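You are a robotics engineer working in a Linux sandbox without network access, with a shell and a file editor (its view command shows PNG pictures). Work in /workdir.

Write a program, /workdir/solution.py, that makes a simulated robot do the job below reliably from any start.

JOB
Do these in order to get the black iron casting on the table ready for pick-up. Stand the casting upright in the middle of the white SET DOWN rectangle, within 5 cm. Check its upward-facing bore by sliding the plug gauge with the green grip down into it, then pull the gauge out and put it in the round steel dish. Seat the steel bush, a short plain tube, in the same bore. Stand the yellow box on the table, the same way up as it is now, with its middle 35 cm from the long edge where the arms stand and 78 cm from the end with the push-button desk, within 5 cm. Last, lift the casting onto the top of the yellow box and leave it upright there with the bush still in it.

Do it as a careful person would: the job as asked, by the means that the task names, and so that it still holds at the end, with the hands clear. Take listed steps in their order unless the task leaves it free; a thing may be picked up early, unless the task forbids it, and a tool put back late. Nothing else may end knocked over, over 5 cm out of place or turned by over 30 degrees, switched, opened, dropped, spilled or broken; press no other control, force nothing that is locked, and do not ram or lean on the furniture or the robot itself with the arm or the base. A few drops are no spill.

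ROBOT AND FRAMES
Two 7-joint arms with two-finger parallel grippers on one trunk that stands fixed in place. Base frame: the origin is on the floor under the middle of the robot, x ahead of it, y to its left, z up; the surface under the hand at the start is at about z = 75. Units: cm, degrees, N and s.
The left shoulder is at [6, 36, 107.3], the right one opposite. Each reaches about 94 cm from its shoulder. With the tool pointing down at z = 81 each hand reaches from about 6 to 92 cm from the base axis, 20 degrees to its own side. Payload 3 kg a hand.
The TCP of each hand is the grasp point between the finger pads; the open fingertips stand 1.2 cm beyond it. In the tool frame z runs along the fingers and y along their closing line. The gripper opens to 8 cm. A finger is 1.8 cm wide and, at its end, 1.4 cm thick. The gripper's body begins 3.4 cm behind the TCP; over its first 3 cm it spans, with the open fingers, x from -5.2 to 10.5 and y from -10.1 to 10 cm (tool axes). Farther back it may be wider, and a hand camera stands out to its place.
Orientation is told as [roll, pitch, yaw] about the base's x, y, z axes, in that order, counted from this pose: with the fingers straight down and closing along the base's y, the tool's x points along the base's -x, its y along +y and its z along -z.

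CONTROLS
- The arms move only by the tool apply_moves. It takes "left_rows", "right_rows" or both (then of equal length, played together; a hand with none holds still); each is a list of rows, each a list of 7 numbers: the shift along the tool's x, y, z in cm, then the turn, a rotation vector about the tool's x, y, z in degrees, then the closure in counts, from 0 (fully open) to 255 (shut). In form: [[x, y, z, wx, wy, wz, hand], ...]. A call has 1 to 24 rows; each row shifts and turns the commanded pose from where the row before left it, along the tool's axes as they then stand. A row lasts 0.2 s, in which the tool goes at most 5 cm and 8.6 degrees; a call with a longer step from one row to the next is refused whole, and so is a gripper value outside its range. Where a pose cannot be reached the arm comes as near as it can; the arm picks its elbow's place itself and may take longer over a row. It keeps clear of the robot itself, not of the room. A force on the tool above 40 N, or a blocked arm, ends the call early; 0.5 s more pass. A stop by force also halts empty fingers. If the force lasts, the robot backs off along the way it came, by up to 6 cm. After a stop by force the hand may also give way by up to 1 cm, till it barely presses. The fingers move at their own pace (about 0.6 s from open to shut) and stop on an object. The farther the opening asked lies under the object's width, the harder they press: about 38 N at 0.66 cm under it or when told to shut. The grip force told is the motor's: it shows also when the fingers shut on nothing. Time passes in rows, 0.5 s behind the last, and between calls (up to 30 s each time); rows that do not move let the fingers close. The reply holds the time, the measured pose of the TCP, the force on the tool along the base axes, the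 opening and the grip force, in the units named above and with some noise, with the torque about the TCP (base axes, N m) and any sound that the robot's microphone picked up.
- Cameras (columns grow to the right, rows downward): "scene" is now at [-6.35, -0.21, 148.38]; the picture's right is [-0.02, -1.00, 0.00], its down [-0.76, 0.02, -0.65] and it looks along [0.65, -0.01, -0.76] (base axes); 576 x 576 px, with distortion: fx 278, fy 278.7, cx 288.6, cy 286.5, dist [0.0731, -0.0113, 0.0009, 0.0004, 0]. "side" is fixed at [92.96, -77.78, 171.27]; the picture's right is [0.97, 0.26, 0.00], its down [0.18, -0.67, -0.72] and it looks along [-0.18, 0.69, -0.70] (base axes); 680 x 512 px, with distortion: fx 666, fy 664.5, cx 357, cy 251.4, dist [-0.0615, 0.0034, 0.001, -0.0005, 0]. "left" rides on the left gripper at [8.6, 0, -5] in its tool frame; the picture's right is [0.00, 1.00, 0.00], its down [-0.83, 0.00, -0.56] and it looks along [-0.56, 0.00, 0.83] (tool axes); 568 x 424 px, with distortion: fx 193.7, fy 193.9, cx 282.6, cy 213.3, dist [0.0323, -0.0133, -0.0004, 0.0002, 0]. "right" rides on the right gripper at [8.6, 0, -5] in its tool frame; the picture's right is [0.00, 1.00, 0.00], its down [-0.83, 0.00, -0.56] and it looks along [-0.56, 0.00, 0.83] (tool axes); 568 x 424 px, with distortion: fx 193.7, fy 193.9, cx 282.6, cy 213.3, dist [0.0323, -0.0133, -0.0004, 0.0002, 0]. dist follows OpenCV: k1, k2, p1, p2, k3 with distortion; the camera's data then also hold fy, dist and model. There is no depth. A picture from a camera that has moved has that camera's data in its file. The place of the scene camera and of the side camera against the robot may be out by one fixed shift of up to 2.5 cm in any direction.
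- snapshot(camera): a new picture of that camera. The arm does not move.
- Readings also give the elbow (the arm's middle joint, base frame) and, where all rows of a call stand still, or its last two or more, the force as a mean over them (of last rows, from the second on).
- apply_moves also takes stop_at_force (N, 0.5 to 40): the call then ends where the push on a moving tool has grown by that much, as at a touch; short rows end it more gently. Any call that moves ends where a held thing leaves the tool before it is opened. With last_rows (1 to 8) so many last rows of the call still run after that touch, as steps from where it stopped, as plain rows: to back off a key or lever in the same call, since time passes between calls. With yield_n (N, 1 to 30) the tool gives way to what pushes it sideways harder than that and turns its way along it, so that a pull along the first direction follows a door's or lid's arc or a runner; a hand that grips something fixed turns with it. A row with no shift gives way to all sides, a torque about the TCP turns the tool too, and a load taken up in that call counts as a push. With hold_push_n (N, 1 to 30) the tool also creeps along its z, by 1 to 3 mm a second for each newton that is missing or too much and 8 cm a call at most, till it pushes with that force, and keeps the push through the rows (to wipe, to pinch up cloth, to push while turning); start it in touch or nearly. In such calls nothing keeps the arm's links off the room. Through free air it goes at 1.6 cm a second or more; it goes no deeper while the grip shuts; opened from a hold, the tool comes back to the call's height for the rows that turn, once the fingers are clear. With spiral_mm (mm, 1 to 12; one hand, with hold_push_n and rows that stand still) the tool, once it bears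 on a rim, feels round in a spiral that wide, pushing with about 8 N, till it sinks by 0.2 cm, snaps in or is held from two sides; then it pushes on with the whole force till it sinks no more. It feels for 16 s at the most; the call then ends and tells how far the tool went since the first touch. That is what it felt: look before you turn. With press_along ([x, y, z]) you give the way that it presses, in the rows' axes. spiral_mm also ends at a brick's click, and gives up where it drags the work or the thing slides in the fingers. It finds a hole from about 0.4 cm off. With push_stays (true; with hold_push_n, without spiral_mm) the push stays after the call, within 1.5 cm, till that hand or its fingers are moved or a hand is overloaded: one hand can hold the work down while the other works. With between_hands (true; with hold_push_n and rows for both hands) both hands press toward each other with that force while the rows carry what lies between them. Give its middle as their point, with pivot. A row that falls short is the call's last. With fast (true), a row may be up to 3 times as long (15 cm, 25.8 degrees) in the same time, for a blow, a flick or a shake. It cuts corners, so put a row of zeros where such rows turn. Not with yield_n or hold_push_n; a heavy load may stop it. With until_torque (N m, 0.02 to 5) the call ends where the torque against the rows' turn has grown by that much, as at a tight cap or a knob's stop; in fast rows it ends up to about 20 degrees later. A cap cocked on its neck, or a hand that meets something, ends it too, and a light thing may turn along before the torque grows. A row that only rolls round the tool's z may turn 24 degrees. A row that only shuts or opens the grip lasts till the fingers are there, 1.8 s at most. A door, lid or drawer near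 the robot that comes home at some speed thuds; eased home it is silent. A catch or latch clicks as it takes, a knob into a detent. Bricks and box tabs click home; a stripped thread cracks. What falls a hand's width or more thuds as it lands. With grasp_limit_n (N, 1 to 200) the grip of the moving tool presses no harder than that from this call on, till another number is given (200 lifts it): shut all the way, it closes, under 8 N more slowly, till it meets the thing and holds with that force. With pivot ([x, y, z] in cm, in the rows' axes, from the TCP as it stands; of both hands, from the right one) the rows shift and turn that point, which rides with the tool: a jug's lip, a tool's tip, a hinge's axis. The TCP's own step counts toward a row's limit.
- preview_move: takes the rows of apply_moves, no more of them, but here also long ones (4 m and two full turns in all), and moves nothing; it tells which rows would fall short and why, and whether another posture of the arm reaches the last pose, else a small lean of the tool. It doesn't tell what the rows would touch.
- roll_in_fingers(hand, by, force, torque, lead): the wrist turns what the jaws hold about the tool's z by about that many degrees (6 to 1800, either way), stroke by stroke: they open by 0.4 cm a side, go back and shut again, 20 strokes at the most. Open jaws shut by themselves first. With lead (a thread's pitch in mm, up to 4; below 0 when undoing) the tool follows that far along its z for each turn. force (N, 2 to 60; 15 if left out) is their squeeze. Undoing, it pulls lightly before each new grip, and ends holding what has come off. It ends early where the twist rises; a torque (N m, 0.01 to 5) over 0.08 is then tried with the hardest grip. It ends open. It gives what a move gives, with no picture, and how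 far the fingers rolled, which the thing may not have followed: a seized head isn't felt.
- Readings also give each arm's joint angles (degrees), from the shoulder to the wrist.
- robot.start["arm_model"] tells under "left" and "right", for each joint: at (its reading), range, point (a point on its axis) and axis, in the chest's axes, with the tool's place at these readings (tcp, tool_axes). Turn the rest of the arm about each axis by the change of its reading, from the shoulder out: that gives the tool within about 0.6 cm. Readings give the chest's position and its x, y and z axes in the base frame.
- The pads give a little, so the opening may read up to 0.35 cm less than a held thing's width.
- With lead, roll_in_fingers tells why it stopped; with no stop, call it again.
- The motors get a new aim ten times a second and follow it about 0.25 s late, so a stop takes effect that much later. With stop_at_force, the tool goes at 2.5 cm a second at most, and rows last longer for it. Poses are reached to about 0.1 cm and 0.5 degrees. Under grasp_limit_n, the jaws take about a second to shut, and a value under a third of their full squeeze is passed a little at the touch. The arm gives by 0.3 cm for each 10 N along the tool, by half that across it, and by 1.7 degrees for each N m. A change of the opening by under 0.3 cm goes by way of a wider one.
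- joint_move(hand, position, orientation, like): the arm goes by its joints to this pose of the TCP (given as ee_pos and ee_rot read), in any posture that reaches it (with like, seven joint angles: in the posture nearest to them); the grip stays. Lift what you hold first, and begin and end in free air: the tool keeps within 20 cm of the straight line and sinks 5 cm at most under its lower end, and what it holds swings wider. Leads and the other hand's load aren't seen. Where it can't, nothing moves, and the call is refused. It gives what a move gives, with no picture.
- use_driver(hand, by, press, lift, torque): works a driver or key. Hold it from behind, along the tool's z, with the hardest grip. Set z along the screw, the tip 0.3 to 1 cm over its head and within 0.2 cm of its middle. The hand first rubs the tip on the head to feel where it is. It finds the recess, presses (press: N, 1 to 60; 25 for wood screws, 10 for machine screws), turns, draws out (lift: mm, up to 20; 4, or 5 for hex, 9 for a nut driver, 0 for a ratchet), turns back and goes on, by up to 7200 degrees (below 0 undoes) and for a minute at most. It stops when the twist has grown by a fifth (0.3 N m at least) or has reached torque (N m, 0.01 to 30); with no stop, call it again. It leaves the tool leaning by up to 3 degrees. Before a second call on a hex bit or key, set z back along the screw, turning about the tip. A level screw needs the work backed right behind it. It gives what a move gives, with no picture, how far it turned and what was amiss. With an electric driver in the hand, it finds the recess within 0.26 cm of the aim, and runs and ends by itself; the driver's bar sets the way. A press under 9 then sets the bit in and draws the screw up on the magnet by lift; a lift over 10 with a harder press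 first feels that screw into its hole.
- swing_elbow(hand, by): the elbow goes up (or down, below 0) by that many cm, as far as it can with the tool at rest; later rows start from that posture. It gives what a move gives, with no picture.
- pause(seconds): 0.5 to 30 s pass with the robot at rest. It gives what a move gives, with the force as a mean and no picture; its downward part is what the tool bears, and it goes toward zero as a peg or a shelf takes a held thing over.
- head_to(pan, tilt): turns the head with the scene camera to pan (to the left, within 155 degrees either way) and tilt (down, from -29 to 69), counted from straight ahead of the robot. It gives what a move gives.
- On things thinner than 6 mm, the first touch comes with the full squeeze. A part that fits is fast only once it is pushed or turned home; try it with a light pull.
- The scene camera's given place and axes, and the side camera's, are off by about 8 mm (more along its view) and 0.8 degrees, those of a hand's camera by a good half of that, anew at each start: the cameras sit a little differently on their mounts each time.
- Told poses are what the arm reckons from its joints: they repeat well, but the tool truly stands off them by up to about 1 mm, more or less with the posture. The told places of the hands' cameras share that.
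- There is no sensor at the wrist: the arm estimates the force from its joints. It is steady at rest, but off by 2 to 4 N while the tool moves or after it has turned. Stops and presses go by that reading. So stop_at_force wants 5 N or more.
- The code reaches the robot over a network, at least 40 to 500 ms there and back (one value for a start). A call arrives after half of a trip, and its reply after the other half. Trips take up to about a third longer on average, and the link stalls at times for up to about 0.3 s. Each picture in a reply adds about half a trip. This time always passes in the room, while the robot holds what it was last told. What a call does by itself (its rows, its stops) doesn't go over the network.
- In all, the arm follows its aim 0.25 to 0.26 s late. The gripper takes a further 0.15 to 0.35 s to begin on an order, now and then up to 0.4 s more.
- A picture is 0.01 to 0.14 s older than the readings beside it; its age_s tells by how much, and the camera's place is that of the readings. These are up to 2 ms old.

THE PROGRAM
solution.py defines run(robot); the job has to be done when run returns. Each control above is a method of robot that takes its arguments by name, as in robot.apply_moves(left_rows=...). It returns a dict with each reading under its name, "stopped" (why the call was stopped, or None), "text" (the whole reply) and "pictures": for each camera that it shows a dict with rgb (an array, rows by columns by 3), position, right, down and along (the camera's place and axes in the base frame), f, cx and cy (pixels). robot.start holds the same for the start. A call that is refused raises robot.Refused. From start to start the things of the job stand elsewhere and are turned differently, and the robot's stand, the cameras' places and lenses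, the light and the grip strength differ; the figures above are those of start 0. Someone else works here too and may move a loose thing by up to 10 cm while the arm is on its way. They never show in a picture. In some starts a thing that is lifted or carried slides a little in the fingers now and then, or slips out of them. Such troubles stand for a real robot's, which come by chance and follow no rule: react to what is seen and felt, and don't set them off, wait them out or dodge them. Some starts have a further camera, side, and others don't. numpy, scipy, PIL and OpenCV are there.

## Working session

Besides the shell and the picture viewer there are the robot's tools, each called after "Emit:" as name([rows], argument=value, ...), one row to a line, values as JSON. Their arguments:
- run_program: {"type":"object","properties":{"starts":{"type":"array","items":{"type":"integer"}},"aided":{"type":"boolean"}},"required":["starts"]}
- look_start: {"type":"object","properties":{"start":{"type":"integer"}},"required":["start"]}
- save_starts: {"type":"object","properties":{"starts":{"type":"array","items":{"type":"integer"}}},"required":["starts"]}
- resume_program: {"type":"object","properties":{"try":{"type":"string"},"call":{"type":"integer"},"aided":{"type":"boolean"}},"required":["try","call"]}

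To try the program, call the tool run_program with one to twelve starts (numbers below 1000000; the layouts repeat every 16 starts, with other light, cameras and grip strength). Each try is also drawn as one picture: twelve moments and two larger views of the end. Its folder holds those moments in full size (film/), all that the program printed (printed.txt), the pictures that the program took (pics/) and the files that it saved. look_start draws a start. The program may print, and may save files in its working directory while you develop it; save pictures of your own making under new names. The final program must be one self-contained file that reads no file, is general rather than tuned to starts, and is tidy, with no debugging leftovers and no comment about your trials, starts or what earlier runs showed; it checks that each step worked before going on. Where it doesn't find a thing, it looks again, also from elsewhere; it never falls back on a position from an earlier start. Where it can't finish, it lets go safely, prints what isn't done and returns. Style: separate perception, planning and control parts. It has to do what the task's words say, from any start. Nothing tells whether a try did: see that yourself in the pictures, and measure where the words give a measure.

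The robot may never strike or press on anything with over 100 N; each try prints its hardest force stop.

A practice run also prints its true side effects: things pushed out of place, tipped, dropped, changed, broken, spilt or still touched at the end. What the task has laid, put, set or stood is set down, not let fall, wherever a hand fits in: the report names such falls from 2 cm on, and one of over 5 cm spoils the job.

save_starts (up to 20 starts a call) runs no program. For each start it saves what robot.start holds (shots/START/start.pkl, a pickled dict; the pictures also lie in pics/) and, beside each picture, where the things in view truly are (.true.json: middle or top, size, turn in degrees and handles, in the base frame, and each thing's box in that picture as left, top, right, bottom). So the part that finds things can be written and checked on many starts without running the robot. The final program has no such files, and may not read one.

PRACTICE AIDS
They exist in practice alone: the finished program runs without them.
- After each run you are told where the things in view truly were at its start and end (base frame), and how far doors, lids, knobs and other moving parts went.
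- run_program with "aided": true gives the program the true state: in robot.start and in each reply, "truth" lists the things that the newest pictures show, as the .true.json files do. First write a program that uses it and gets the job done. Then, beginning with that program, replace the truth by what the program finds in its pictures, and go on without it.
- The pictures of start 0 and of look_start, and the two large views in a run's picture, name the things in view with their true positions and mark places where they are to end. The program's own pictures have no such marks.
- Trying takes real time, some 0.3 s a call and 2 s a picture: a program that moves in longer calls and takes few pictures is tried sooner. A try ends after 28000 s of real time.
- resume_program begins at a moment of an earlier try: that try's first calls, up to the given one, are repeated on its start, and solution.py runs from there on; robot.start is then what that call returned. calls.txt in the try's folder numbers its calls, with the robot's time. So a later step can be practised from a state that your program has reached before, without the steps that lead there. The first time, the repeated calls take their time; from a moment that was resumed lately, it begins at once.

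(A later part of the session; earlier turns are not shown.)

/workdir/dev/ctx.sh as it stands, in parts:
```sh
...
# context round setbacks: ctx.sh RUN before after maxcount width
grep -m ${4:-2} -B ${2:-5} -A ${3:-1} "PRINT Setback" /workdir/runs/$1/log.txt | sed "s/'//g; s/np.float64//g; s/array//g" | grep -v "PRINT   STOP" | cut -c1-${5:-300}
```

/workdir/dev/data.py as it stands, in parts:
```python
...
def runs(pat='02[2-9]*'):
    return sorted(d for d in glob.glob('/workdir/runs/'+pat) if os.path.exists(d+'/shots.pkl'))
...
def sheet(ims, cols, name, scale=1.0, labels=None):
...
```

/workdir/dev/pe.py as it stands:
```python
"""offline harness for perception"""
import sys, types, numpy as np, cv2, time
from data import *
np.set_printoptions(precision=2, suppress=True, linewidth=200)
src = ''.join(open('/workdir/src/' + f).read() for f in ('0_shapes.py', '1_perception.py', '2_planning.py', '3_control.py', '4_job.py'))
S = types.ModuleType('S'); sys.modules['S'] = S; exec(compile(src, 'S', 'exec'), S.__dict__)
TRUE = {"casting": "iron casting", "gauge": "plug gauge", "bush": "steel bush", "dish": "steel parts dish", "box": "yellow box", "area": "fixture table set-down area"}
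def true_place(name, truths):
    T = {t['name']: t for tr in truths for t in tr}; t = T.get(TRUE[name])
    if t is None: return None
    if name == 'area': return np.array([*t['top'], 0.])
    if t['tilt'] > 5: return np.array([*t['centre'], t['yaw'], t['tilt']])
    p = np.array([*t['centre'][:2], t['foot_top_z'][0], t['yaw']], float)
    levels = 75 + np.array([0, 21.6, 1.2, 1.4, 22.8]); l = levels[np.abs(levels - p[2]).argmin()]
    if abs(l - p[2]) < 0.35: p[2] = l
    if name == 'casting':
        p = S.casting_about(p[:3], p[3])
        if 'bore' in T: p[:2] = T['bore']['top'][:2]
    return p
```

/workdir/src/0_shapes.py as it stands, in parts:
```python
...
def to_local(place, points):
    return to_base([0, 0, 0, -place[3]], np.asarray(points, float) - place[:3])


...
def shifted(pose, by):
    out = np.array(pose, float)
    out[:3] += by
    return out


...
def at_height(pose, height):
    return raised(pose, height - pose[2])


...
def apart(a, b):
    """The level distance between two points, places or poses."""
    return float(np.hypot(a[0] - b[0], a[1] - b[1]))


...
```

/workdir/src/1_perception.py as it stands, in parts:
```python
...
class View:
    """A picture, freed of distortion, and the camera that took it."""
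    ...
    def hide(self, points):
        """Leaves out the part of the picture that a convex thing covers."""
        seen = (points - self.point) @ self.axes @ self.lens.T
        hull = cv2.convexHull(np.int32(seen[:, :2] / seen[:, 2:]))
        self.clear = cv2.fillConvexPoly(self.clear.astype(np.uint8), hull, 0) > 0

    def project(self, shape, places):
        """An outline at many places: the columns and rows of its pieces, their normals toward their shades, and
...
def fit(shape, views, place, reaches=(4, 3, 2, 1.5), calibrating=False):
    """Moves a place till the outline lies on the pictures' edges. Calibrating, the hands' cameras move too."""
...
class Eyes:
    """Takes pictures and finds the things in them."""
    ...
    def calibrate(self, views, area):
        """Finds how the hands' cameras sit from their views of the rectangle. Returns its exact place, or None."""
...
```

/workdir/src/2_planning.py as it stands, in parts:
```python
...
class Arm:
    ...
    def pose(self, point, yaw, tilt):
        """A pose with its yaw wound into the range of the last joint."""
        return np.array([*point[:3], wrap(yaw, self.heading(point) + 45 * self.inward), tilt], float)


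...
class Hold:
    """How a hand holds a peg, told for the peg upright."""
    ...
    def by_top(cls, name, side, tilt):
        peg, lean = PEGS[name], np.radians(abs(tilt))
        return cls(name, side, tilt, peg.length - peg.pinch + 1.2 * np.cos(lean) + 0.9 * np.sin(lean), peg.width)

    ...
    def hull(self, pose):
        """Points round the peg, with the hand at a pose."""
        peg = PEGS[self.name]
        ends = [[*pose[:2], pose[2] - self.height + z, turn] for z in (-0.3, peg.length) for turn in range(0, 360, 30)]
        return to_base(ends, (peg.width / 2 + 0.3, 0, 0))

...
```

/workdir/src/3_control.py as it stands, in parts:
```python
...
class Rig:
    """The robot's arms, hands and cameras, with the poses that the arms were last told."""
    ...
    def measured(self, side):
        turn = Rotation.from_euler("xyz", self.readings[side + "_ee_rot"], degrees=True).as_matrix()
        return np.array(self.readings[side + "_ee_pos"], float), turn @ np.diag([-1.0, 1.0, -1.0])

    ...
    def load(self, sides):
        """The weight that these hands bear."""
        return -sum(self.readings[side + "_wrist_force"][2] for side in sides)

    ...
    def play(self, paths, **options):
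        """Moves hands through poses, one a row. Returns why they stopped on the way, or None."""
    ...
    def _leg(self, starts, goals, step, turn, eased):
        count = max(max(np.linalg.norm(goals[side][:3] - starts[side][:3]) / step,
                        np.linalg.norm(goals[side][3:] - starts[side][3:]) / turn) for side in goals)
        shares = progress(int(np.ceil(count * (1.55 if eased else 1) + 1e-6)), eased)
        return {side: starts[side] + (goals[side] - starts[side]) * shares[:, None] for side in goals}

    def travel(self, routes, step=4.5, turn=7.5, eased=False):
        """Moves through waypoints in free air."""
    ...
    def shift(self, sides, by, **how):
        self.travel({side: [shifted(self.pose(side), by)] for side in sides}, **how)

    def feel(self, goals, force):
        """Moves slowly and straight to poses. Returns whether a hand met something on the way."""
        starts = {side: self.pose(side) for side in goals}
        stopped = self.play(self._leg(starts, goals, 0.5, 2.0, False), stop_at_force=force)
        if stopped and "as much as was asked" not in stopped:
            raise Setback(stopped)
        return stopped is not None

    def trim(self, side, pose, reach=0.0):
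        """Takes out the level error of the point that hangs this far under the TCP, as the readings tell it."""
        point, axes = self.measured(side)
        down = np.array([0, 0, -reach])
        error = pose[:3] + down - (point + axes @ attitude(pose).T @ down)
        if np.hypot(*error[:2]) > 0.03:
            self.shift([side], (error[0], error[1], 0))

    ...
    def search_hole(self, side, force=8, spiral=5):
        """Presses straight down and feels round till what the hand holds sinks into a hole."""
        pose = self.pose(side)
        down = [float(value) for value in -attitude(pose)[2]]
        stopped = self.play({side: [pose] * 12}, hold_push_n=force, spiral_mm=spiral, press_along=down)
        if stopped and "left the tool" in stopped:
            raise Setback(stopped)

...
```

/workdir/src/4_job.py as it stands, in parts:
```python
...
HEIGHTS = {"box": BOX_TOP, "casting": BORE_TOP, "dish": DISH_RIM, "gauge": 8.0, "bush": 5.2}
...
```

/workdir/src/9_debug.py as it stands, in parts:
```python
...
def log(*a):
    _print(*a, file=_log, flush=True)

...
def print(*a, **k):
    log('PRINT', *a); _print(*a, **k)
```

```bash
cd /workdir; grep -A22 -m2 "STEP casting_to_area" runs/027_start1/log.txt | tail -1 >/dev/null; grep -n "move_casting" runs/027_start1/log.txt | sed "s/'//g; s/np.float64//g; s/array//g" | cut -c1-250 | head -12
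cat > dev/b1.py <<'EOF'
"""replay the calibration of a run, then the glances; errors in the tool frame"""
from pe import *
import sys, collections
def eyes_for(shots):
    E=S.Eyes(None); sv=[s for s in shots if 'survey_views' in s['caller']][:8]
    views=[S.View(s['cam'],s['pic'],np.zeros(6)) for s in sv]
    area=true_place('area',[s['truth'] for s in sv]); a=E.calibrate(views,area+(1,1,0,0))
    return E,a,area
def truths_upto(shots,i): return [s['truth'] for s in shots[:i+1]]
if __name__=='__main__':
  out=collections.defaultdict(list)
  for d in runs(sys.argv[1]):
    shots=load(d); E,a,area=eyes_for(shots)
    print(d[-10:],a-area,E.mounts['left'],E.mounts['right'])
    for i,s in enumerate(shots):
        if 'glance' not in s['caller']: continue
        c=s['caller']; st=s['step']
        if 'reach_peg' in c: name='bush' if st=='seat_bush' else 'gauge'
        elif 'reach_walls' in c: name='casting'
        elif 'bring' in c: name='dish' if st=='gauge_to_dish' else 'casting'
        else: continue
        t=true_place(name,truths_upto(shots,i))
        if len(t)>4 or S.apart(t,s['pose'])>8: continue
        v=S.View(s['cam'],s['pic'],E.mounts[s['cam']])
        if 'bring' in c:
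            h=S.Hold.by_top('bush' if st=='seat_bush' else 'gauge',s['cam'],s['pose'][4]); v.hide(h.hull(s['pose']))
        f=S.fit(name,[v],t.copy())
        e=S.to_local([0,0,0,s['pose'][3]],f[:3]-t[:3])
        key=(name,[x for x in c if x in('reach_peg','reach_walls','bring')][0], 'high' if s['pose'][2]-75-S.HEIGHTS[name]>6 else 'low')
        if name=='gauge': key=key[:2]+('high' if s['pose'][2]>91 else 'low',)
        out[key].append(e[:2])
  for k,v in out.items():
    v=np.array(v); print(k,len(v),v.mean(0),v.std(0),np.abs(v).max(0))
EOF
cd dev; python b1.py '02[67]*'
```

```text
87:   t151 move_casting (l, [58.46, -21.94, 85.01], [248.0, 42.0], F, [0, 2, -24], w, 1.63, 26, q, [24, 56, 25, 77, 30, 41, -97]) (r, [49.16, -23.86, 81.36], [429.0, 28.0], F, [1, 0, 3], w, 1.89, 26, q, [-41, 26, 56, 148, 62, 3, -120]) 
89:   t152 move_casting (l, [58.42, -21.94, 85.08], [248.0, 42.0], F, [0, 3, -21], w, 1.63, 26, q, [24, 56, 25, 77, 31, 41, -97]) (r, [49.13, -23.87, 81.32], [429.0, 28.0], F, [2, 0, 3], w, 1.89, 26, q, [-41, 26, 56, 148, 62, 3, -120]) 
170:   t289 move_casting (l, [58.79, -21.73, 85.15], [247.0, 42.0], F, [3, -1, -9], w, 1.6, 26, q, [24, 57, 26, 75, 29, 43, -96]) (r, [49.38, -23.28, 81.08], [427.0, 28.0], F, [-3, 0, -24], w, 1.9, 26, q, [22, 16, -4, 144, 86, 22, -132]) 
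171:   t290 move_casting (l, [58.79, -21.72, 86.78], [247.0, 42.0], F, [2, -2, -10], w, 1.6, 26, q, [23, 55, 26, 76, 29, 44, -95]) (r, [49.37, -23.3, 82.72], [427.0, 28.0], F, [-4, 2, -24], w, 1.9, 26, q, [22, 13, -5, 146, 82, 22, -128]) 
172:   t296 move_casting (l, [70.2, 15.57, 86.75], [270.0, 42.0], F, [1, -3, -12], w, 1.6, 26, q, [-9, 38, 23, 102, 42, 44, -114]) (r, [62.13, 10.59, 82.68], [450.0, 28.0], F, [-3, 2, -18], w, 1.9, 26, q, [40, 45, -3, 93, 47, 33, -90]) 
173:   t297 move_casting (l, [70.17, 15.51, 86.11], [270.0, 42.0], F, [0, -3, -12], w, 1.6, 26, q, [-9, 39, 23, 102, 42, 43, -114]) (r, [62.11, 10.55, 82.05], [450.0, 28.0], F, [-1, 3, -20], w, 1.9, 26, q, [40, 46, -3, 93, 48, 33, -90]) 
319:   t532 move_casting (l, [70.19, 15.79, 85.33], [270.0, 28.0], F, [-3, 0, -14], w, 1.6, 26, q, [10, 36, 3, 102, 39, 43, -106]) (r, [62.17, 10.64, 81.1], [450.0, 28.0], F, [2, 0, -18], w, 1.9, 23, q, [31, 47, 9, 93, 36, 28, -85]) 
320:   t536 move_casting (l, [70.26, 15.78, 108.0], [270.0, 28.0], F, [0, -2, -16], w, 1.6, 26, q, [12, 19, -1, 95, 31, 64, -92]) (r, [62.21, 10.66, 103.71], [450.0, 28.0], F, [0, 3, -17], w, 1.9, 24, q, [31, 26, 5, 92, 28, 48, -71]) 
321:   t541 move_casting (l, [67.56, -19.71, 107.97], [301.0, 28.0], F, [3, 0, -16], w, 1.6, 26, q, [43, 41, -4, 66, 15, 48, -26]) (r, [63.14, -28.14, 103.71], [480.0, 28.0], F, [-1, 0, -20], w, 1.9, 24, q, [5, 15, -5, 104, 25, 78, -129]) 
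322:   t542 move_casting (l, [67.59, -19.7, 107.81], [301.0, 28.0], F, [2, 0, -14], w, 1.6, 27, q, [43, 41, -4, 66, 15, 47, -26]) (r, [63.16, -28.15, 103.52], [480.0, 28.0], F, [-3, 2, -18], w, 1.9, 23, q, [5, 15, -5, 104, 25, 78, -130]) 
026_start0 [ 0.14 -0.03  0.    0.04] [-0.   -0.4  -0.23 -0.32 -0.01 -0.31] [ 0.15  0.37  1.2  -0.22  0.14  0.08]
027_start1 [ 0.03 -0.07  0.   -0.06] [-0.54  0.09 -0.25  0.49 -0.18 -0.08] [ 0.69  0.4  -0.14  0.19  0.2  -1.01]
027_start2 [ 0.1  -0.14  0.   -0.31] [ 0.18 -0.19  0.02  0.02 -0.22  0.73] [0.29 0.31 0.02 0.36 0.06 0.14]
027_start3 [-0.08  0.11  0.    0.47] [ 0.53  0.4  -0.18 -0.21  0.01 -0.44] [-0.02  0.1  -1.1   0.45  0.3  -0.03]
027_start4 [0.07 0.04 0.   0.09] [ 0.55 -0.56  0.34  0.09  0.3   0.31] [0.33 0.27 0.35 0.7  0.45 0.31]
027_start5 [ 0.01 -0.    0.    0.11] [ 0.31  0.34 -0.25  0.28  0.18 -0.08] [ 0.23 -0.3   0.61 -0.05  0.2   0.26]
027_start6 [-0.03  0.09  0.    0.28] [ 0.14  0.41  0.32  0.53 -0.25 -0.7 ] [ 0.01  0.63 -0.29 -0.07 -0.65 -0.04]
027_start7 [ 0.04 -0.05  0.    0.02] [ 0.01 -0.04  0.3   0.21 -0.14 -0.27] [ 0.15 -0.26 -0.28  0.26  0.22  0.34]
027_start8 [-0.02 -0.05  0.   -0.33] [ 0.38  0.61  0.18 -0.1  -0.05 -0.22] [-0.11 -0.14  0.11  0.13 -0.22  0.06]
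('casting', 'reach_walls', 'high') 54 [0.06 0.  ] [0.11 0.07] [0.28 0.14]
('casting', 'reach_walls', 'low') 18 [ 0.08 -0.03] [0.11 0.05] [0.31 0.13]
('gauge', 'reach_peg', 'high') 24 [0.04 0.01] [0.08 0.05] [0.21 0.11]
('gauge', 'reach_peg', 'low') 24 [0.07 0.04] [0.11 0.05] [0.33 0.12]
('casting', 'bring', 'high') 20 [0.08 0.03] [0.07 0.07] [0.2  0.13]
('dish', 'bring', 'high') 8 [0.03 0.01] [0.08 0.05] [0.13 0.09]
('bush', 'reach_peg', 'high') 10 [ 0.1  -0.01] [0.13 0.07] [0.4  0.12]
('bush', 'reach_peg', 'low') 10 [ 0.11 -0.  ] [0.12 0.07] [0.32 0.13]
```

```bash
cd /workdir; cat > dev/ins.py <<'EOF'
import re,sys,glob
for d in sorted(glob.glob('/workdir/runs/'+sys.argv[1])):
    L=open(d+'/log.txt').read().replace("'","").replace('np.float64','').split('\n')
    for i,l in enumerate(L):
        if l.startswith('held ') and L[i-1].startswith('find [casting]'):
            out=[]
            for m in L[i+1:i+7]:
                g=re.match(r'\s+t(\d+) (\w+) \((\w), (\[.*?\]), (\[.*?\]), F, (\[.*?\])',m)
                if not g: break
                if g[2] in('feel','search_hole'): out.append('%s t%s %s F%s'%(g[2][:4],g[1],g[4],g[6]))
                elif out: break
                else: last=g[3]+g[4]+g[5]
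            print(d[-9:],l[5:40],last,' | '.join(out))
EOF
python dev/ins.py '02[67]*'; echo;  python dev/ins.py '025*'
```

```text
26_start0 plug gauge [-0.21 -0.12  0.02] 0 l[64.13, 14.82, 91.99][15.0, 0.0] feel t176 [64.15, 14.81, 87.06] F[7, -2, -11] | sear t195 [64.66, 14.98, 85.62] F[0, 0, 5]
26_start0 steel bush [-0.21 -0.14  0.15] 0 r[64.31, 14.85, 86.35][60.0, 0.0] feel t279 [64.37, 14.9, 83.75] F[1, -1, -1] | sear t285 [64.51, 15.06, 81.33] F[0, 0, 0]
27_start1 plug gauge [ 0.02  0.06 -0.06] 0 l[65.68, 15.54, 91.97][-15.0, 0.0] feel t360 [65.7, 15.55, 88.3] F[1, 0, -6] | sear t365 [65.58, 15.53, 85.57] F[1, 0, -2]
27_start1 steel bush [-0.12 -0.02 -0.02] 0 r[65.79, 15.64, 86.29][30.0, 0.0] feel t423 [65.78, 15.6, 81.36] F[1, -1, -1]
27_start2 plug gauge [ 0.31  0.08 -0.03] 0 r[65.79, 15.64, 86.29][30.0, 0.0] 
27_start2 steel bush [0.2  0.12 0.12] 1 r[66.22, 8.32, 86.21][210.0, 0.0] feel t256 [66.19, 8.29, 81.36] F[1, 0, 0]
27_start3 plug gauge [ 0.02 -0.03 -0.09] 0 l[62.92, 14.31, 92.04][-135.0, 0.0] feel t234 [62.84, 14.31, 87.75] F[0, 0, -3] | sear t239 [62.78, 14.29, 85.63] F[1, -2, -2]
27_start3 steel bush [0.06 0.09 0.04] 0 l[62.74, 14.2, 86.43][-120.0, 0.0] feel t301 [62.71, 14.21, 81.41] F[0, 0, 0]
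27_start4 plug gauge [-0.28 -0.08 -0.05] 0 l[59.08, 20.23, 92.06][15.0, 0.0] feel t194 [59.07, 20.19, 89.42] F[2, 2, -2] | sear t202 [59.38, 20.01, 88.34] F[3, -1, -2]
27_start4 plug gauge [-0.13 -0.04  0.01] 0 l[58.99, 20.16, 92.0][15.0, 0.0] feel t324 [59.07, 20.14, 89.2] F[0, 2, 0] | sear t335 [59.09, 20.19, 85.62] F[0, 2, 1]
27_start4 steel bush [-0.04  0.02  0.07] 0 l[58.95, 20.43, 86.33][60.0, 0.0] feel t427 [58.95, 20.38, 81.42] F[-1, -3, 1]
27_start5 plug gauge [-0.02  0.09  0.01] 0 r[60.52, 25.43, 92.23][90.0, 12.0] feel t310 [60.59, 25.4, 89.38] F[-1, 0, -2] | sear t319 [60.49, 25.15, 85.79] F[0, -1, -1]
27_start5 steel bush [-0.09 -0.11 -0.17] 0 l[60.56, 25.26, 86.57][30.0, 12.0] feel t518 [60.62, 25.29, 81.67] F[-2, 0, -3]
27_start6 plug gauge [-0.19 -0.07  0.06] 0 r[60.68, 15.87, 92.21][15.0, 12.0] feel t170 [60.75, 15.87, 87.54] F[1, 0, 0] | sear t174 [60.76, 15.87, 85.78] F[2, 1, -1]
27_start7 plug gauge [0.29 0.02 0.01] 0 l[56.41, 8.49, 92.0][-165.0, 0.0] feel t153 [56.48, 8.53, 89.38] F[1, 0, -4] | sear t165 [56.13, 8.62, 88.02] F[1, 1, -1]
27_start7 plug gauge [ 0.21  0.02 -0.  ] 0 l[56.21, 8.48, 92.0][-165.0, 0.0] feel t265 [56.24, 8.47, 89.45] F[0, -1, -2] | sear t268 [56.11, 8.48, 88.36] F[1, -1, -2]
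27_start7 plug gauge [ 0.23  0.03 -0.05] 0 l[56.26, 8.43, 92.01][-165.0, 0.0] feel t365 [56.23, 8.46, 89.43] F[0, 3, -2] | sear t373 [55.98, 8.49, 85.62] F[1, -3, -2]
27_start7 steel bush [0.17 0.13 0.03] 0 l[56.15, 8.39, 86.59][-135.0, 24.0] feel t429 [56.14, 8.35, 81.59] F[2, 0, -1]
27_start8 plug gauge [-0.1  -0.11 -0.04] 1 l[63.99, 19.69, 91.97][15.0, 0.0] feel t238 [64.06, 19.72, 89.33] F[-2, 1, -2] | sear t246 [64.04, 19.73, 85.66] F[-2, 0, -3]
27_start8 steel bush [ 0.02 -0.03  0.11] 0 r[63.84, 19.76, 86.37][60.0, 12.0] feel t313 [63.75, 19.79, 81.46] F[-1, 0, -2]

25_start0 plug gauge [-0.1   0.01 -0.06] 0 l[63.78, 14.72, 91.94][15.0, 0.0] feel t153 [63.82, 14.71, 85.61] F[3, -1, -3]
25_start0 steel bush [-0.08  0.   -0.03] 0 r[63.76, 14.66, 86.57][60.0, 0.0] feel t205 [63.82, 14.69, 81.62] F[0, 0, -2] | sear t223 [63.69, 13.96, 81.34] F[2, 0, 9]
25_start1 plug gauge [ 0.11  0.04 -0.03] 0 l[65.59, 15.39, 91.91][-15.0, 0.0] feel t267 [65.57, 15.44, 87.31] F[0, -2, -2] | sear t270 [65.55, 15.45, 85.65] F[1, 0, -2]
25_start1 steel bush [-0.03 -0.01 -0.11] 0 r[65.6, 15.52, 86.36][30.0, 0.0] feel t323 [65.6, 15.52, 81.42] F[-2, 0, -2]
5_start10 plug gauge [ 0.05  0.03 -0.05] 0 l[61.44, 18.62, 91.94][-15.0, 0.0] feel t195 [61.41, 18.59, 88.55] F[1, -2, -3] | sear t201 [61.38, 18.53, 85.65] F[0, 1, -2]
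5_start12 plug gauge [-0.02  0.    0.01] 0 l[71.23, 23.5, 91.95][-15.0, 0.0] feel t134 [71.3, 23.44, 86.47] F[0, 1, -3] | sear t143 [71.22, 23.36, 85.58] F[0, 0, -1]
5_start12 steel bush [-0.01  0.1   0.01] 0 l[71.31, 23.39, 86.23][30.0, 0.0] feel t216 [71.31, 23.38, 81.29] F[0, 1, -1]
5_start15 plug gauge [-0.02  0.06 -0.04] 0 l[59.51, 18.67, 92.09][-45.0, -12.0] feel t148 [59.51, 18.73, 85.81] F[1, 0, -1]
5_start15 steel bush [0.09 0.07 0.04] 0 l[59.53, 18.66, 86.22][0.0, 0.0] feel t203 [59.52, 18.72, 81.25] F[0, -1, 1]
25_start2 plug gauge [ 0.05 -0.04 -0.11] 0 l[66.28, 8.64, 91.93][-15.0, 0.0] feel t142 [66.32, 8.59, 85.62] F[0, -1, -4]
25_start2 steel bush [-0.07  0.01  0.06] 0 r[66.31, 8.55, 86.22][30.0, 0.0] feel t192 [66.33, 8.56, 81.28] F[0, 2, 0]
25_start6 plug gauge [-0.08  0.07 -0.04] 0 l[60.56, 15.56, 92.03][-30.0, -12.0] feel t137 [60.6, 15.52, 87.78] F[2, 2, 0] | sear t156 [61.05, 15.34, 85.78] F[-1, 0, 8]
25_start6 steel bush [ 0.03 -0.03 -0.05] 0 l[61.01, 15.29, 86.23][-150.0, 0.0] feel t206 [60.99, 15.36, 81.36] F[-2, -2, 1]
25_start8 plug gauge [ 0.09  0.   -0.04] 0 l[63.92, 19.71, 91.94][15.0, 0.0] feel t159 [63.85, 19.71, 87.69] F[2, 0, -4] | sear t164 [63.86, 19.65, 85.65] F[2, 1, -4]
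25_start8 steel bush [ 0.06 -0.12 -0.04] 0 r[63.98, 19.67, 86.39][60.0, 12.0] feel t220 [63.96, 19.74, 81.39] F[-1, 1, -1]
```

```bash
cd /workdir; awk '$0 ~ / 1(4[6-9]|5[0-9]|6[0-9])(\.[0-9]+)? ?s/' runs/027_start7/calls.txt | cut -c1-150 | head -20; head -3 runs/027_start7/calls.txt | cut -c1-200; ls dev; ls
```

```text
93 147.9 s apply_moves
94 149.3 s apply_moves
95 149.4 s snapshot
96 150.3 s apply_moves
97 151.1 s apply_moves
98 153.2 s apply_moves
99 164.6 s apply_moves
100 165.8 s apply_moves
101 166.4 s preview_move
102 169.6 s apply_moves
1 0.1 s snapshot
2 0.6 s preview_move
3 2.4 s apply_moves
b1.py
cloud.npy
ctx.sh
data.py
draw.py
e1.py
e10.py
e2.py
e3.py
e4.py
e5.py
e6.py
e7.py
e8.py
e9.py
g1.py
geo.py
ins.py
kin.py
m0.npy
m1.py
m2.py
m3.py
m4.py
m5.py
m6.py
mount0.npy
mounts.pkl
o1.py
o2.py
o3.py
o4.py
o5.py
o6.py
o7.py
o8.py
off.py
p1.py
p2.py
pe.py
t1.py
t2.py
t3.py
t4.py
t5.py
t6.py
t7.py
tl.sh
xlib.py
__pycache__
build.sh
dev
pics
runs
shots
solution.py
src
src_old1
start0
v
```

```bash
cd /workdir; cp solution.py dev/solution_027.py; cat > dev/x1_tail.py <<'EOF'

np.set_printoptions(precision=2, suppress=True, linewidth=200)
def run(robot):
    rig = Rig(robot); side = 'left'; rig.closure[side] = 255
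    rig.yaw[side] = -165
    def T():
        t = {t['name']: t for t in robot.snapshot(camera=side)['truth']}
        return np.array(t['bore']['top'][:2]), np.array(t['plug gauge']['centre']), t['plug gauge']['tilt'], t['iron casting']['yaw']
    def show(tag):
        r = rig.readings; p, a = rig.measured(side)
        print('  ', tag, 't%.0f' % r['clock'], p, np.array(r[side + '_ee_rot']), 'F', np.round(r[side + '_wrist_force']), 'M', np.array(r[side + '_torque']), (r['stopped'] or '')[-60:-40])
    base = rig.pose(side); base[3:] = -165, 0; base[2] = 92
    for off, mode in [((0, 0), 0), ((0.25, 0), 0), ((0.25, 0), 1), ((0.25, 0), 2), ((0, 0.25), 0), ((0, 0.25), 1), ((-0.25, 0), 0), ((-0.25, 0), 1)]:
        rig.travel({side: [base]})
        b, g, tilt, yaw = T()
        base[:2] += b - g[:2]
        e = shifted(base, (*off, 0))
        rig.travel({side: [e]}); rig.trim(side, e, 9.4)
        print(off, mode, T()); show('entry')
        rig.feel({side: at_height(rig.pose(side), 85.0)}, 6); show('feel')
        if rig.measured(side)[0][2] > 88.8:
            rig.search_hole(side); show('spiral')
        for k in range(2):
            if rig.measured(side)[0][2] < 85.9: break
            goal = {side: at_height(rig.pose(side), 85.0)}
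            leg = rig._leg({side: rig.pose(side)}, goal, 0.4, 2, False)
            try:
                if mode == 0: rig.play(leg, stop_at_force=15)
                if mode == 1: rig.play(leg, stop_at_force=15, yield_n=2); rig.aim[side] = rig.measured(side)
                if mode == 2: rig.play({side: [rig.pose(side)] * 16}, hold_push_n=14)
            except robot.Refused as r: print(r)
            show('push')
        rig.shift([side], (0, 0, 5), step=0.9); show('out')
EOF
cat src/0_shapes.py src/1_perception.py src/2_planning.py src/3_control.py dev/x1_tail.py > solution.py
```

```text
(no output)
```

Emit:
resume_program(try="027_start7", call=97, aided=true)

```text
start 7: the program ran to its end; ended at 284 s after 76 calls; force stops 0; side effects: plug gauge is still touched; picture: runs/028_start7/film.png
truly, at the start (base frame, cm): iron casting middle [44.9, -9.5, 79.9], turned 142.0 degrees; fixture table set-down area top [56.0, 12.0, 75.0], turned -180.0 degrees; plug gauge middle [43.0, 16.0, 80.2], turned -154.0 degrees; bore top [47.9, -11.3, 76.2], turned 142.0 degrees; steel parts dish middle [37.7, 41.4, 77.1], turned -42.0 degrees; steel bush middle [61.2, -10.3, 77.6], turned -88.0 degrees; yellow box middle [68.0, -27.8, 85.8], turned 0.0 degrees; fixture table top [78.0, -2.0, 75.0], turned -180.0 degrees
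truly, at the end (base frame, cm): iron casting middle [55.7, 12.4, 79.9], turned 89.0 degrees; fixture table set-down area top [56.0, 12.0, 75.0], turned -180.0 degrees; plug gauge middle [56.0, 8.6, 89.3], turned 94.0 degrees; bore top [56.0, 8.9, 76.2], turned 89.0 degrees; steel parts dish middle [37.7, 41.4, 77.1], turned -42.0 degrees; steel bush middle [61.2, -10.3, 77.6], turned -88.0 degrees; yellow box middle [68.0, -27.8, 85.8], turned 0.0 degrees; fixture table top [78.0, -2.0, 75.0], turned -180.0 degrees; bush tray middle [77.5, 11.7, 76.1], turned -180.0 degrees; washer middle [70.0, -13.3, 75.1], turned -180.0 degrees; sponge middle [81.5, -0.3, 76.6]; spanner middle [78.5, -7.6, 75.4], turned -177.0 degrees; marker pen middle [80.5, -12.8, 75.9], turned 176.0 degrees; blue reset button middle [58.5, 43.7, 81.8], slid to -0.0 (shut 0.0, open 0.4); outer green start button middle [52.5, 43.7, 81.8], slid to -0.0 (shut 0.0, open 0.4); red emergency stop middle [65.5, 43.7, 83.6], slid to 0.0 (shut 0.0, open 0.8)
truly, parts that move: outer green start button slides from 0 (shut) to 4 (open) mm: -0 at the start, -0 to -0 on the way, -0 at the end; blue reset button slides from 0 (shut) to 4 (open) mm: -0 at the start, -0 to -0 on the way, -0 at the end; red emergency stop slides from 0 (shut) to 8 (open) mm: 0 at the start, 0 to 0 on the way, 0 at the end; power switch turns from 0 (shut) to 90 (open) degrees: 90 at the start, 90 to 90 on the way, 90 at the end
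1. -2.] M [ 0.22  0.09 -0.22] 
   feel t216 [56.33  9.03 89.35] [   0.5   -0.2 -164.8] F [ 0.  1. -4.] M [-0.2   0.08  0.09] ose now lies on the 
   spiral t231 [55.93  8.85 88.55] [   1.2   -0.6 -163.9] F [ 0. -0. -2.] M [-0.12 -0.04  0.29] d from two sides; th
   push t232 [56.05  8.68 87.45] [   0.3   -0.4 -164. ] F [ 4. -4. -7.] M [ 0.04 -0.1  -0.1 ] ose now lies on the 
   push t234 [56.08  8.66 87.37] [   0.3   -0.3 -164. ] F [ 3. -2. -4.] M [-0.11 -0.15 -0.05] ose now lies on the 
   out t236 [55.88  8.88 92.43] [   0.2   -0.5 -163.9] F [-0. -0. -4.] M [-0.02 -0.08 -0.14] 
(0, 0.25) 1 (array([56.1,  8.8]), array([56.3,  8.8, 88.1]), 1, 90.0)
   entry t238 [55.96  8.77 92.05] [  -0.2    0.1 -164.9] F [ 0.  1. -3.] M [-0.14  0.03 -0.26] 
   feel t240 [56.04  8.75 89.12] [  -0.2    0.1 -164.9] F [-2. -1. -3.] M [ 0.07 -0.18  0.18] ose now lies on the 
   spiral t246 [55.74  8.96 88.23] [   0.5   -0.6 -165.3] F [-2. -2. -3.] M [ 0.1  -0.26  0.19] d from two sides; th
   push t248 [55.85  8.8  85.34] [  -0.3   -0.6 -164.9] F [ 3. -1.  2.] M [-0.09  0.13 -0.01] 
   out t250 [55.86  8.91 89.98] [  -0.2   -0.7 -165. ] F [ 1. -2. -4.] M [ 0.16  0.01 -0.07] 
(-0.25, 0) 0 (array([56. ,  8.9]), array([55.8,  8.7, 87.7]), 1, 89.0)
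   entry t253 [55.46  8.7  91.64] [  -0.1   -0.3 -165. ] F [-0.  1. -5.] M [-0.29  0.02  0.04] 
   feel t255 [55.43  8.6  89.11] [  -0.2   -0.3 -165. ] F [ 2. -1. -0.] M [ 0.18  0.13 -0.01] ose now lies on the 
   spiral t270 [55.76  8.48 88.31] [   0.4   -0.6 -164.5] F [ 2.  1. -2.] M [-0.12  0.25  0.05] d from two sides; th
   push t271 [55.87  8.47 88.27] [   0.    -0.3 -164.6] F [ 1.  0. -4.] M [-0.02 -0.21 -0.05] ose now lies on the 
   push t272 [55.86  8.46 88.25] [   0.    -0.4 -164.6] F [ 2. -0. -3.] M [ 0.   -0.02 -0.01] ose now lies on the 
   out t274 [55.75  8.5  93.24] [  -0.1   -0.6 -164.5] F [-2. -1. -4.] M [ 0.31 -0.11 -0.12] 
(-0.25, 0) 1 (array([56. ,  8.9]), array([55.8,  8.9, 88.2]), 2, 89.0)
   entry t277 [55.41  8.68 91.95] [   0.    -0.1 -165. ] F [-0. -0. -4.] M [ 0.16 -0.03 -0.1 ] 
   feel t279 [55.45  8.66 88.8 ] [   0.5    0.3 -165.1] F [ 1. -0. -1.] M [-0.08 -0.14 -0.21] ose now lies on the 
   push t280 [55.47  8.56 88.75] [   0.2    0.2 -165.1] F [ 0. -1. -1.] M [ 0.01 -0.04  0.11] ose now lies on the 
   push t282 [55.6   8.62 88.04] [   0.2    0.3 -165. ] F [ 4. -1. -3.] M [-0.04 -0.08 -0.05] ose now lies on the 
   out t284 [55.6   8.5  93.08] [   0.1    0.2 -165.1] F [ 1.  0. -3.] M [0.21 0.22 0.12]
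```

```bash
cd /workdir; head -32 runs/028_start7/printed.txt | cut -c1-150
```

```text
(0, 0) 0 (array([56.5,  8.6]), array([56.4,  8.5, 87.8]), 0, 91.0)
   entry t154 [56.15  8.46 91.99] [   0.     0.1 -165.3] F [-4. -0. -5.] M [ 0.55 -0.4  -0.05] 
   feel t156 [56.2   8.48 87.42] [  -0.3    0.  -165.2] F [ 0. -0. -1.] M [-0.14  0.08  0.02] ose now lies on the 
   push t158 [56.22  8.51 85.6 ] [  -0.1    0.  -165.2] F [ 0.  2. -5.] M [-0.06 -0.06  0.12] ose now lies on the 
   out t160 [56.13  8.47 90.53] [  -0.1   -0.1 -165.2] F [ 1.  1. -4.] M [-0.02  0.12  0.06] 
(0.25, 0) 0 (array([56.5,  8.6]), array([56.8,  8.6, 87.8]), 0, 91.0)
   entry t163 [56.6   8.55 91.97] [   0.    -0.1 -165.1] F [ 1.  2. -3.] M [-0.31  0.04  0.1 ] 
   feel t165 [56.67  8.55 89.37] [  -0.1   -0.1 -165.2] F [-2.  0. -3.] M [ 0.   -0.27 -0.18] ose now lies on the 
   spiral t175 [56.27  8.78 88.7 ] [   0.6   -0.3 -165.6] F [-0. -1. -4.] M [-0.01 -0.02 -0.21] d from two sides; th
   push t176 [56.37  8.71 88.48] [   0.2   -0.1 -165.5] F [ 2. -1. -3.] M [ 0.08  0.01 -0.01] ose now lies on the 
   push t178 [56.35  8.73 88.46] [   0.4    0.  -165.6] F [ 1. -2. -4.] M [-0.08 -0.16  0.03] ose now lies on the 
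   out t180 [56.35  8.8  93.45] [   0.1   -0.3 -165.6] F [-2. -0. -4.] M [ 0.06 -0.2   0.26] 
(0.25, 0) 1 (array([56.4,  8.7]), array([56.7,  8.5, 87.8]), 2, 90.0)
   entry t182 [56.34  8.58 92.01] [   0.1    0.1 -165.1] F [-1.  1. -5.] M [ 0.   -0.1   0.04] 
   feel t184 [56.34  8.55 89.35] [   0.1    0.1 -165.1] F [-0. -1. -3.] M [0.   0.04 0.07] ose now lies on the 
   spiral t190 [56.12  8.75 88.53] [  -0.3   -0.5 -165. ] F [ 0. -3. -4.] M [ 0.08 -0.05  0.06] d from two sides; th
   push t191 [56.21  8.68 88.28] [   0.1   -0.4 -165. ] F [-0. -1. -4.] M [-0.03 -0.06  0.01] ose now lies on the 
   push t192 [56.31  8.65 88.26] [   0.1   -0.3 -164.9] F [-1. -0. -3.] M [-0.1  -0.24  0.02] ose now lies on the 
   out t194 [56.39  8.69 93.25] [   0.1   -0.4 -164.9] F [ 2.  2. -3.] M [-0.05 -0.16  0.06] 
(0.25, 0) 2 (array([56.4,  8.7]), array([56.6,  8.6, 87.9]), 1, 90.0)
   entry t196 [56.29  8.54 92.  ] [   0.1    0.1 -165. ] F [ 1.  2. -3.] M [-0.2  -0.1   0.09] 
   feel t198 [56.36  8.56 89.32] [   0.1    0.  -165. ] F [-1. -0. -1.] M [-0.01 -0.13 -0.03] ose now lies on the 
   spiral t203 [56.51  8.65 88.81] [  -0.2    0.3 -164.9] F [-2. -1.  0.] M [ 0.03 -0.24 -0.08] d from two sides; th
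   push t206 [56.57  8.6  88.73] [  -0.4    0.5 -164.9] F [-3.  1. 12.] M [ 0.28 -0.17 -0.09] 
   push t210 [56.57  8.63 88.69] [   0.     0.6 -164.8] F [-4.  0. 11.] M [ 0.35 -0.23 -0.04] 
   out t212 [56.61  8.69 93.16] [   0.1    0.4 -164.8] F [ 1. -2. -3.] M [0.09 0.14 0.06] 
(0, 0.25) 0 (array([56.4,  8.7]), array([56.4,  9. , 87.4]), 3, 90.0)
   entry t214 [56.26  9.03 91.53] [   0.5   -0.2 -164.8] F [ 0. -1. -2.] M [ 0.22  0.09 -0.22] 
   feel t216 [56.33  9.03 89.35] [   0.5   -0.2 -164.8] F [ 0.  1. -4.] M [-0.2   0.08  0.09] ose now lies on the 
   spiral t231 [55.93  8.85 88.55] [   1.2   -0.6 -163.9] F [ 0. -0. -2.] M [-0.12 -0.04  0.29] d from two sides; th
   push t232 [56.05  8.68 87.45] [   0.3   -0.4 -164. ] F [ 4. -4. -7.] M [ 0.04 -0.1  -0.1 ] ose now lies on the 
   push t234 [56.08  8.66 87.37] [   0.3   -0.3 -164. ] F [ 3. -2. -4.] M [-0.11 -0.15 -0.05] ose now lies on the 
```

```bash
cd /workdir/dev; cat > b2.py <<'EOF'
from pe import *
ims=[];lab=[]
for d in runs('02[67]*'):
    shots=load(d); seen=set()
    for s in shots:
        if 'glance' in s['caller'] and 'bring' in s['caller'] and s['step'] in('check_bore','seat_bush') and s['step'] not in seen:
            seen.add(s['step']); ims.append((s['step'],s['pic']['rgb'][150:380,215:350],d[-7:]+' %d'%s['pose'][4]))
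ims.sort(key=lambda x:x[0])
g=[i for i in ims if i[0]=='check_bore'][:6]+[i for i in ims if i[0]=='seat_bush'][2:8]
sheet([i[1] for i in g],6,'held',1.9,[i[2] for i in g])
EOF
python b2.py
```

```text
(no output)
```

View /workdir/v/held.png

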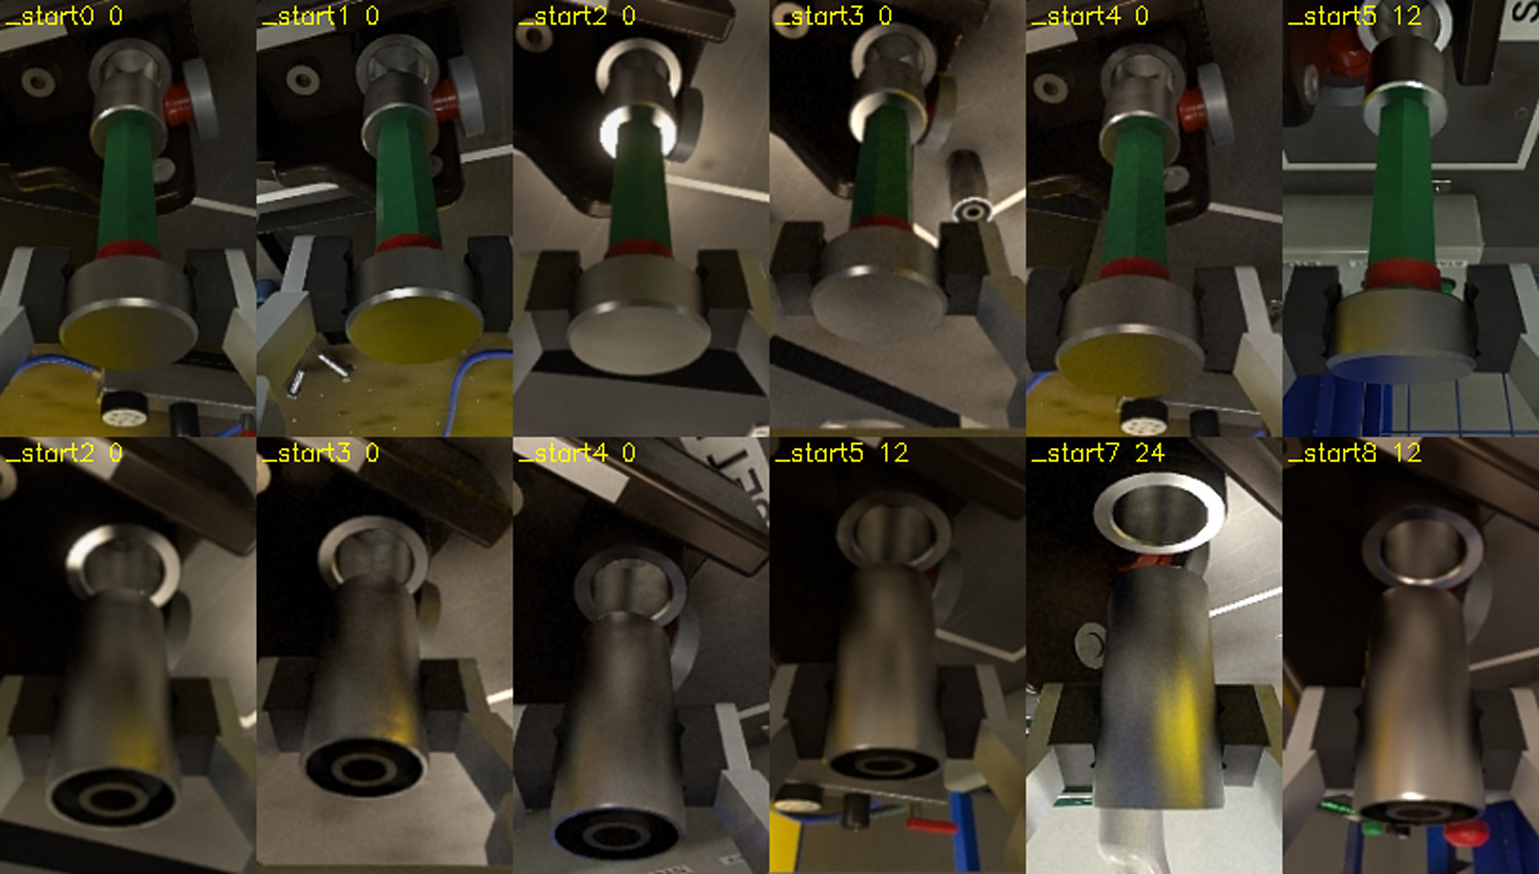

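```bash
cd /workdir/dev; cat > b3.py <<'EOF'
from b1 import *
import pickle
D=[]
for d in runs('02[67]*'):
    shots=load(d); E,a,area=eyes_for(shots)
    for i,s in enumerate(shots):
        if 'glance' in s['caller'] and 'bring' in s['caller'] and s['step'] in('check_bore','seat_bush'):
            name='bush' if s['step']=='seat_bush' else 'gauge'
            T={t['name']:t for tr in truths_upto(shots,i) for t in tr}
            D.append(dict(run=d[-10:],name=name,s=s,mount=E.mounts[s['cam']],peg=T[TRUE[name]],casting=true_place('casting',truths_upto(shots,i))))
pickle.dump(D,open('held.pkl','wb'))
EOF
python b3.py; cat > b4.py <<'EOF'
from pe import *
D=pickle.load(open('held.pkl','rb'))
def draw(v,s,shape,place,box,z=5):
    pic=s['pic']; rgb=cv2.undistort(pic['rgb'],v.lens,np.array(pic['dist'],float))
    x0,y0,x1,y1=box; im=cv2.resize(rgb[y0:y1,x0:x1],None,fx=z,fy=z,interpolation=cv2.INTER_CUBIC); im=np.clip(255*(im/255.)**0.7,0,255).astype(np.uint8)
    for sh,p in zip(shape,place):
        u,w,nu,nv,wt=(e[0] for e in v.project(sh,p[None]))
        for a,b,c in zip(u,w,wt):
            if c>0: cv2.circle(im,(int((a-x0+.5)*z),int((b-y0+.5)*z)),1,(255,0,255),-1)
    return im
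if __name__=='__main__':
  ims=[]
  for e in [e for e in D if e['name']=='gauge'][:4]:
    s=e['s']; v=S.View(s['cam'],s['pic'],e['mount']); p=np.array([*e['peg']['centre'][:2],e['peg']['centre'][2]-5.2,0])
    ims.append(draw(v,s,['gauge','ring'],[p,e['casting']],(242,160,326,355),5))
  sheet(ims,4,'held2')
EOF
python b4.py
```

```text
(no output)
```

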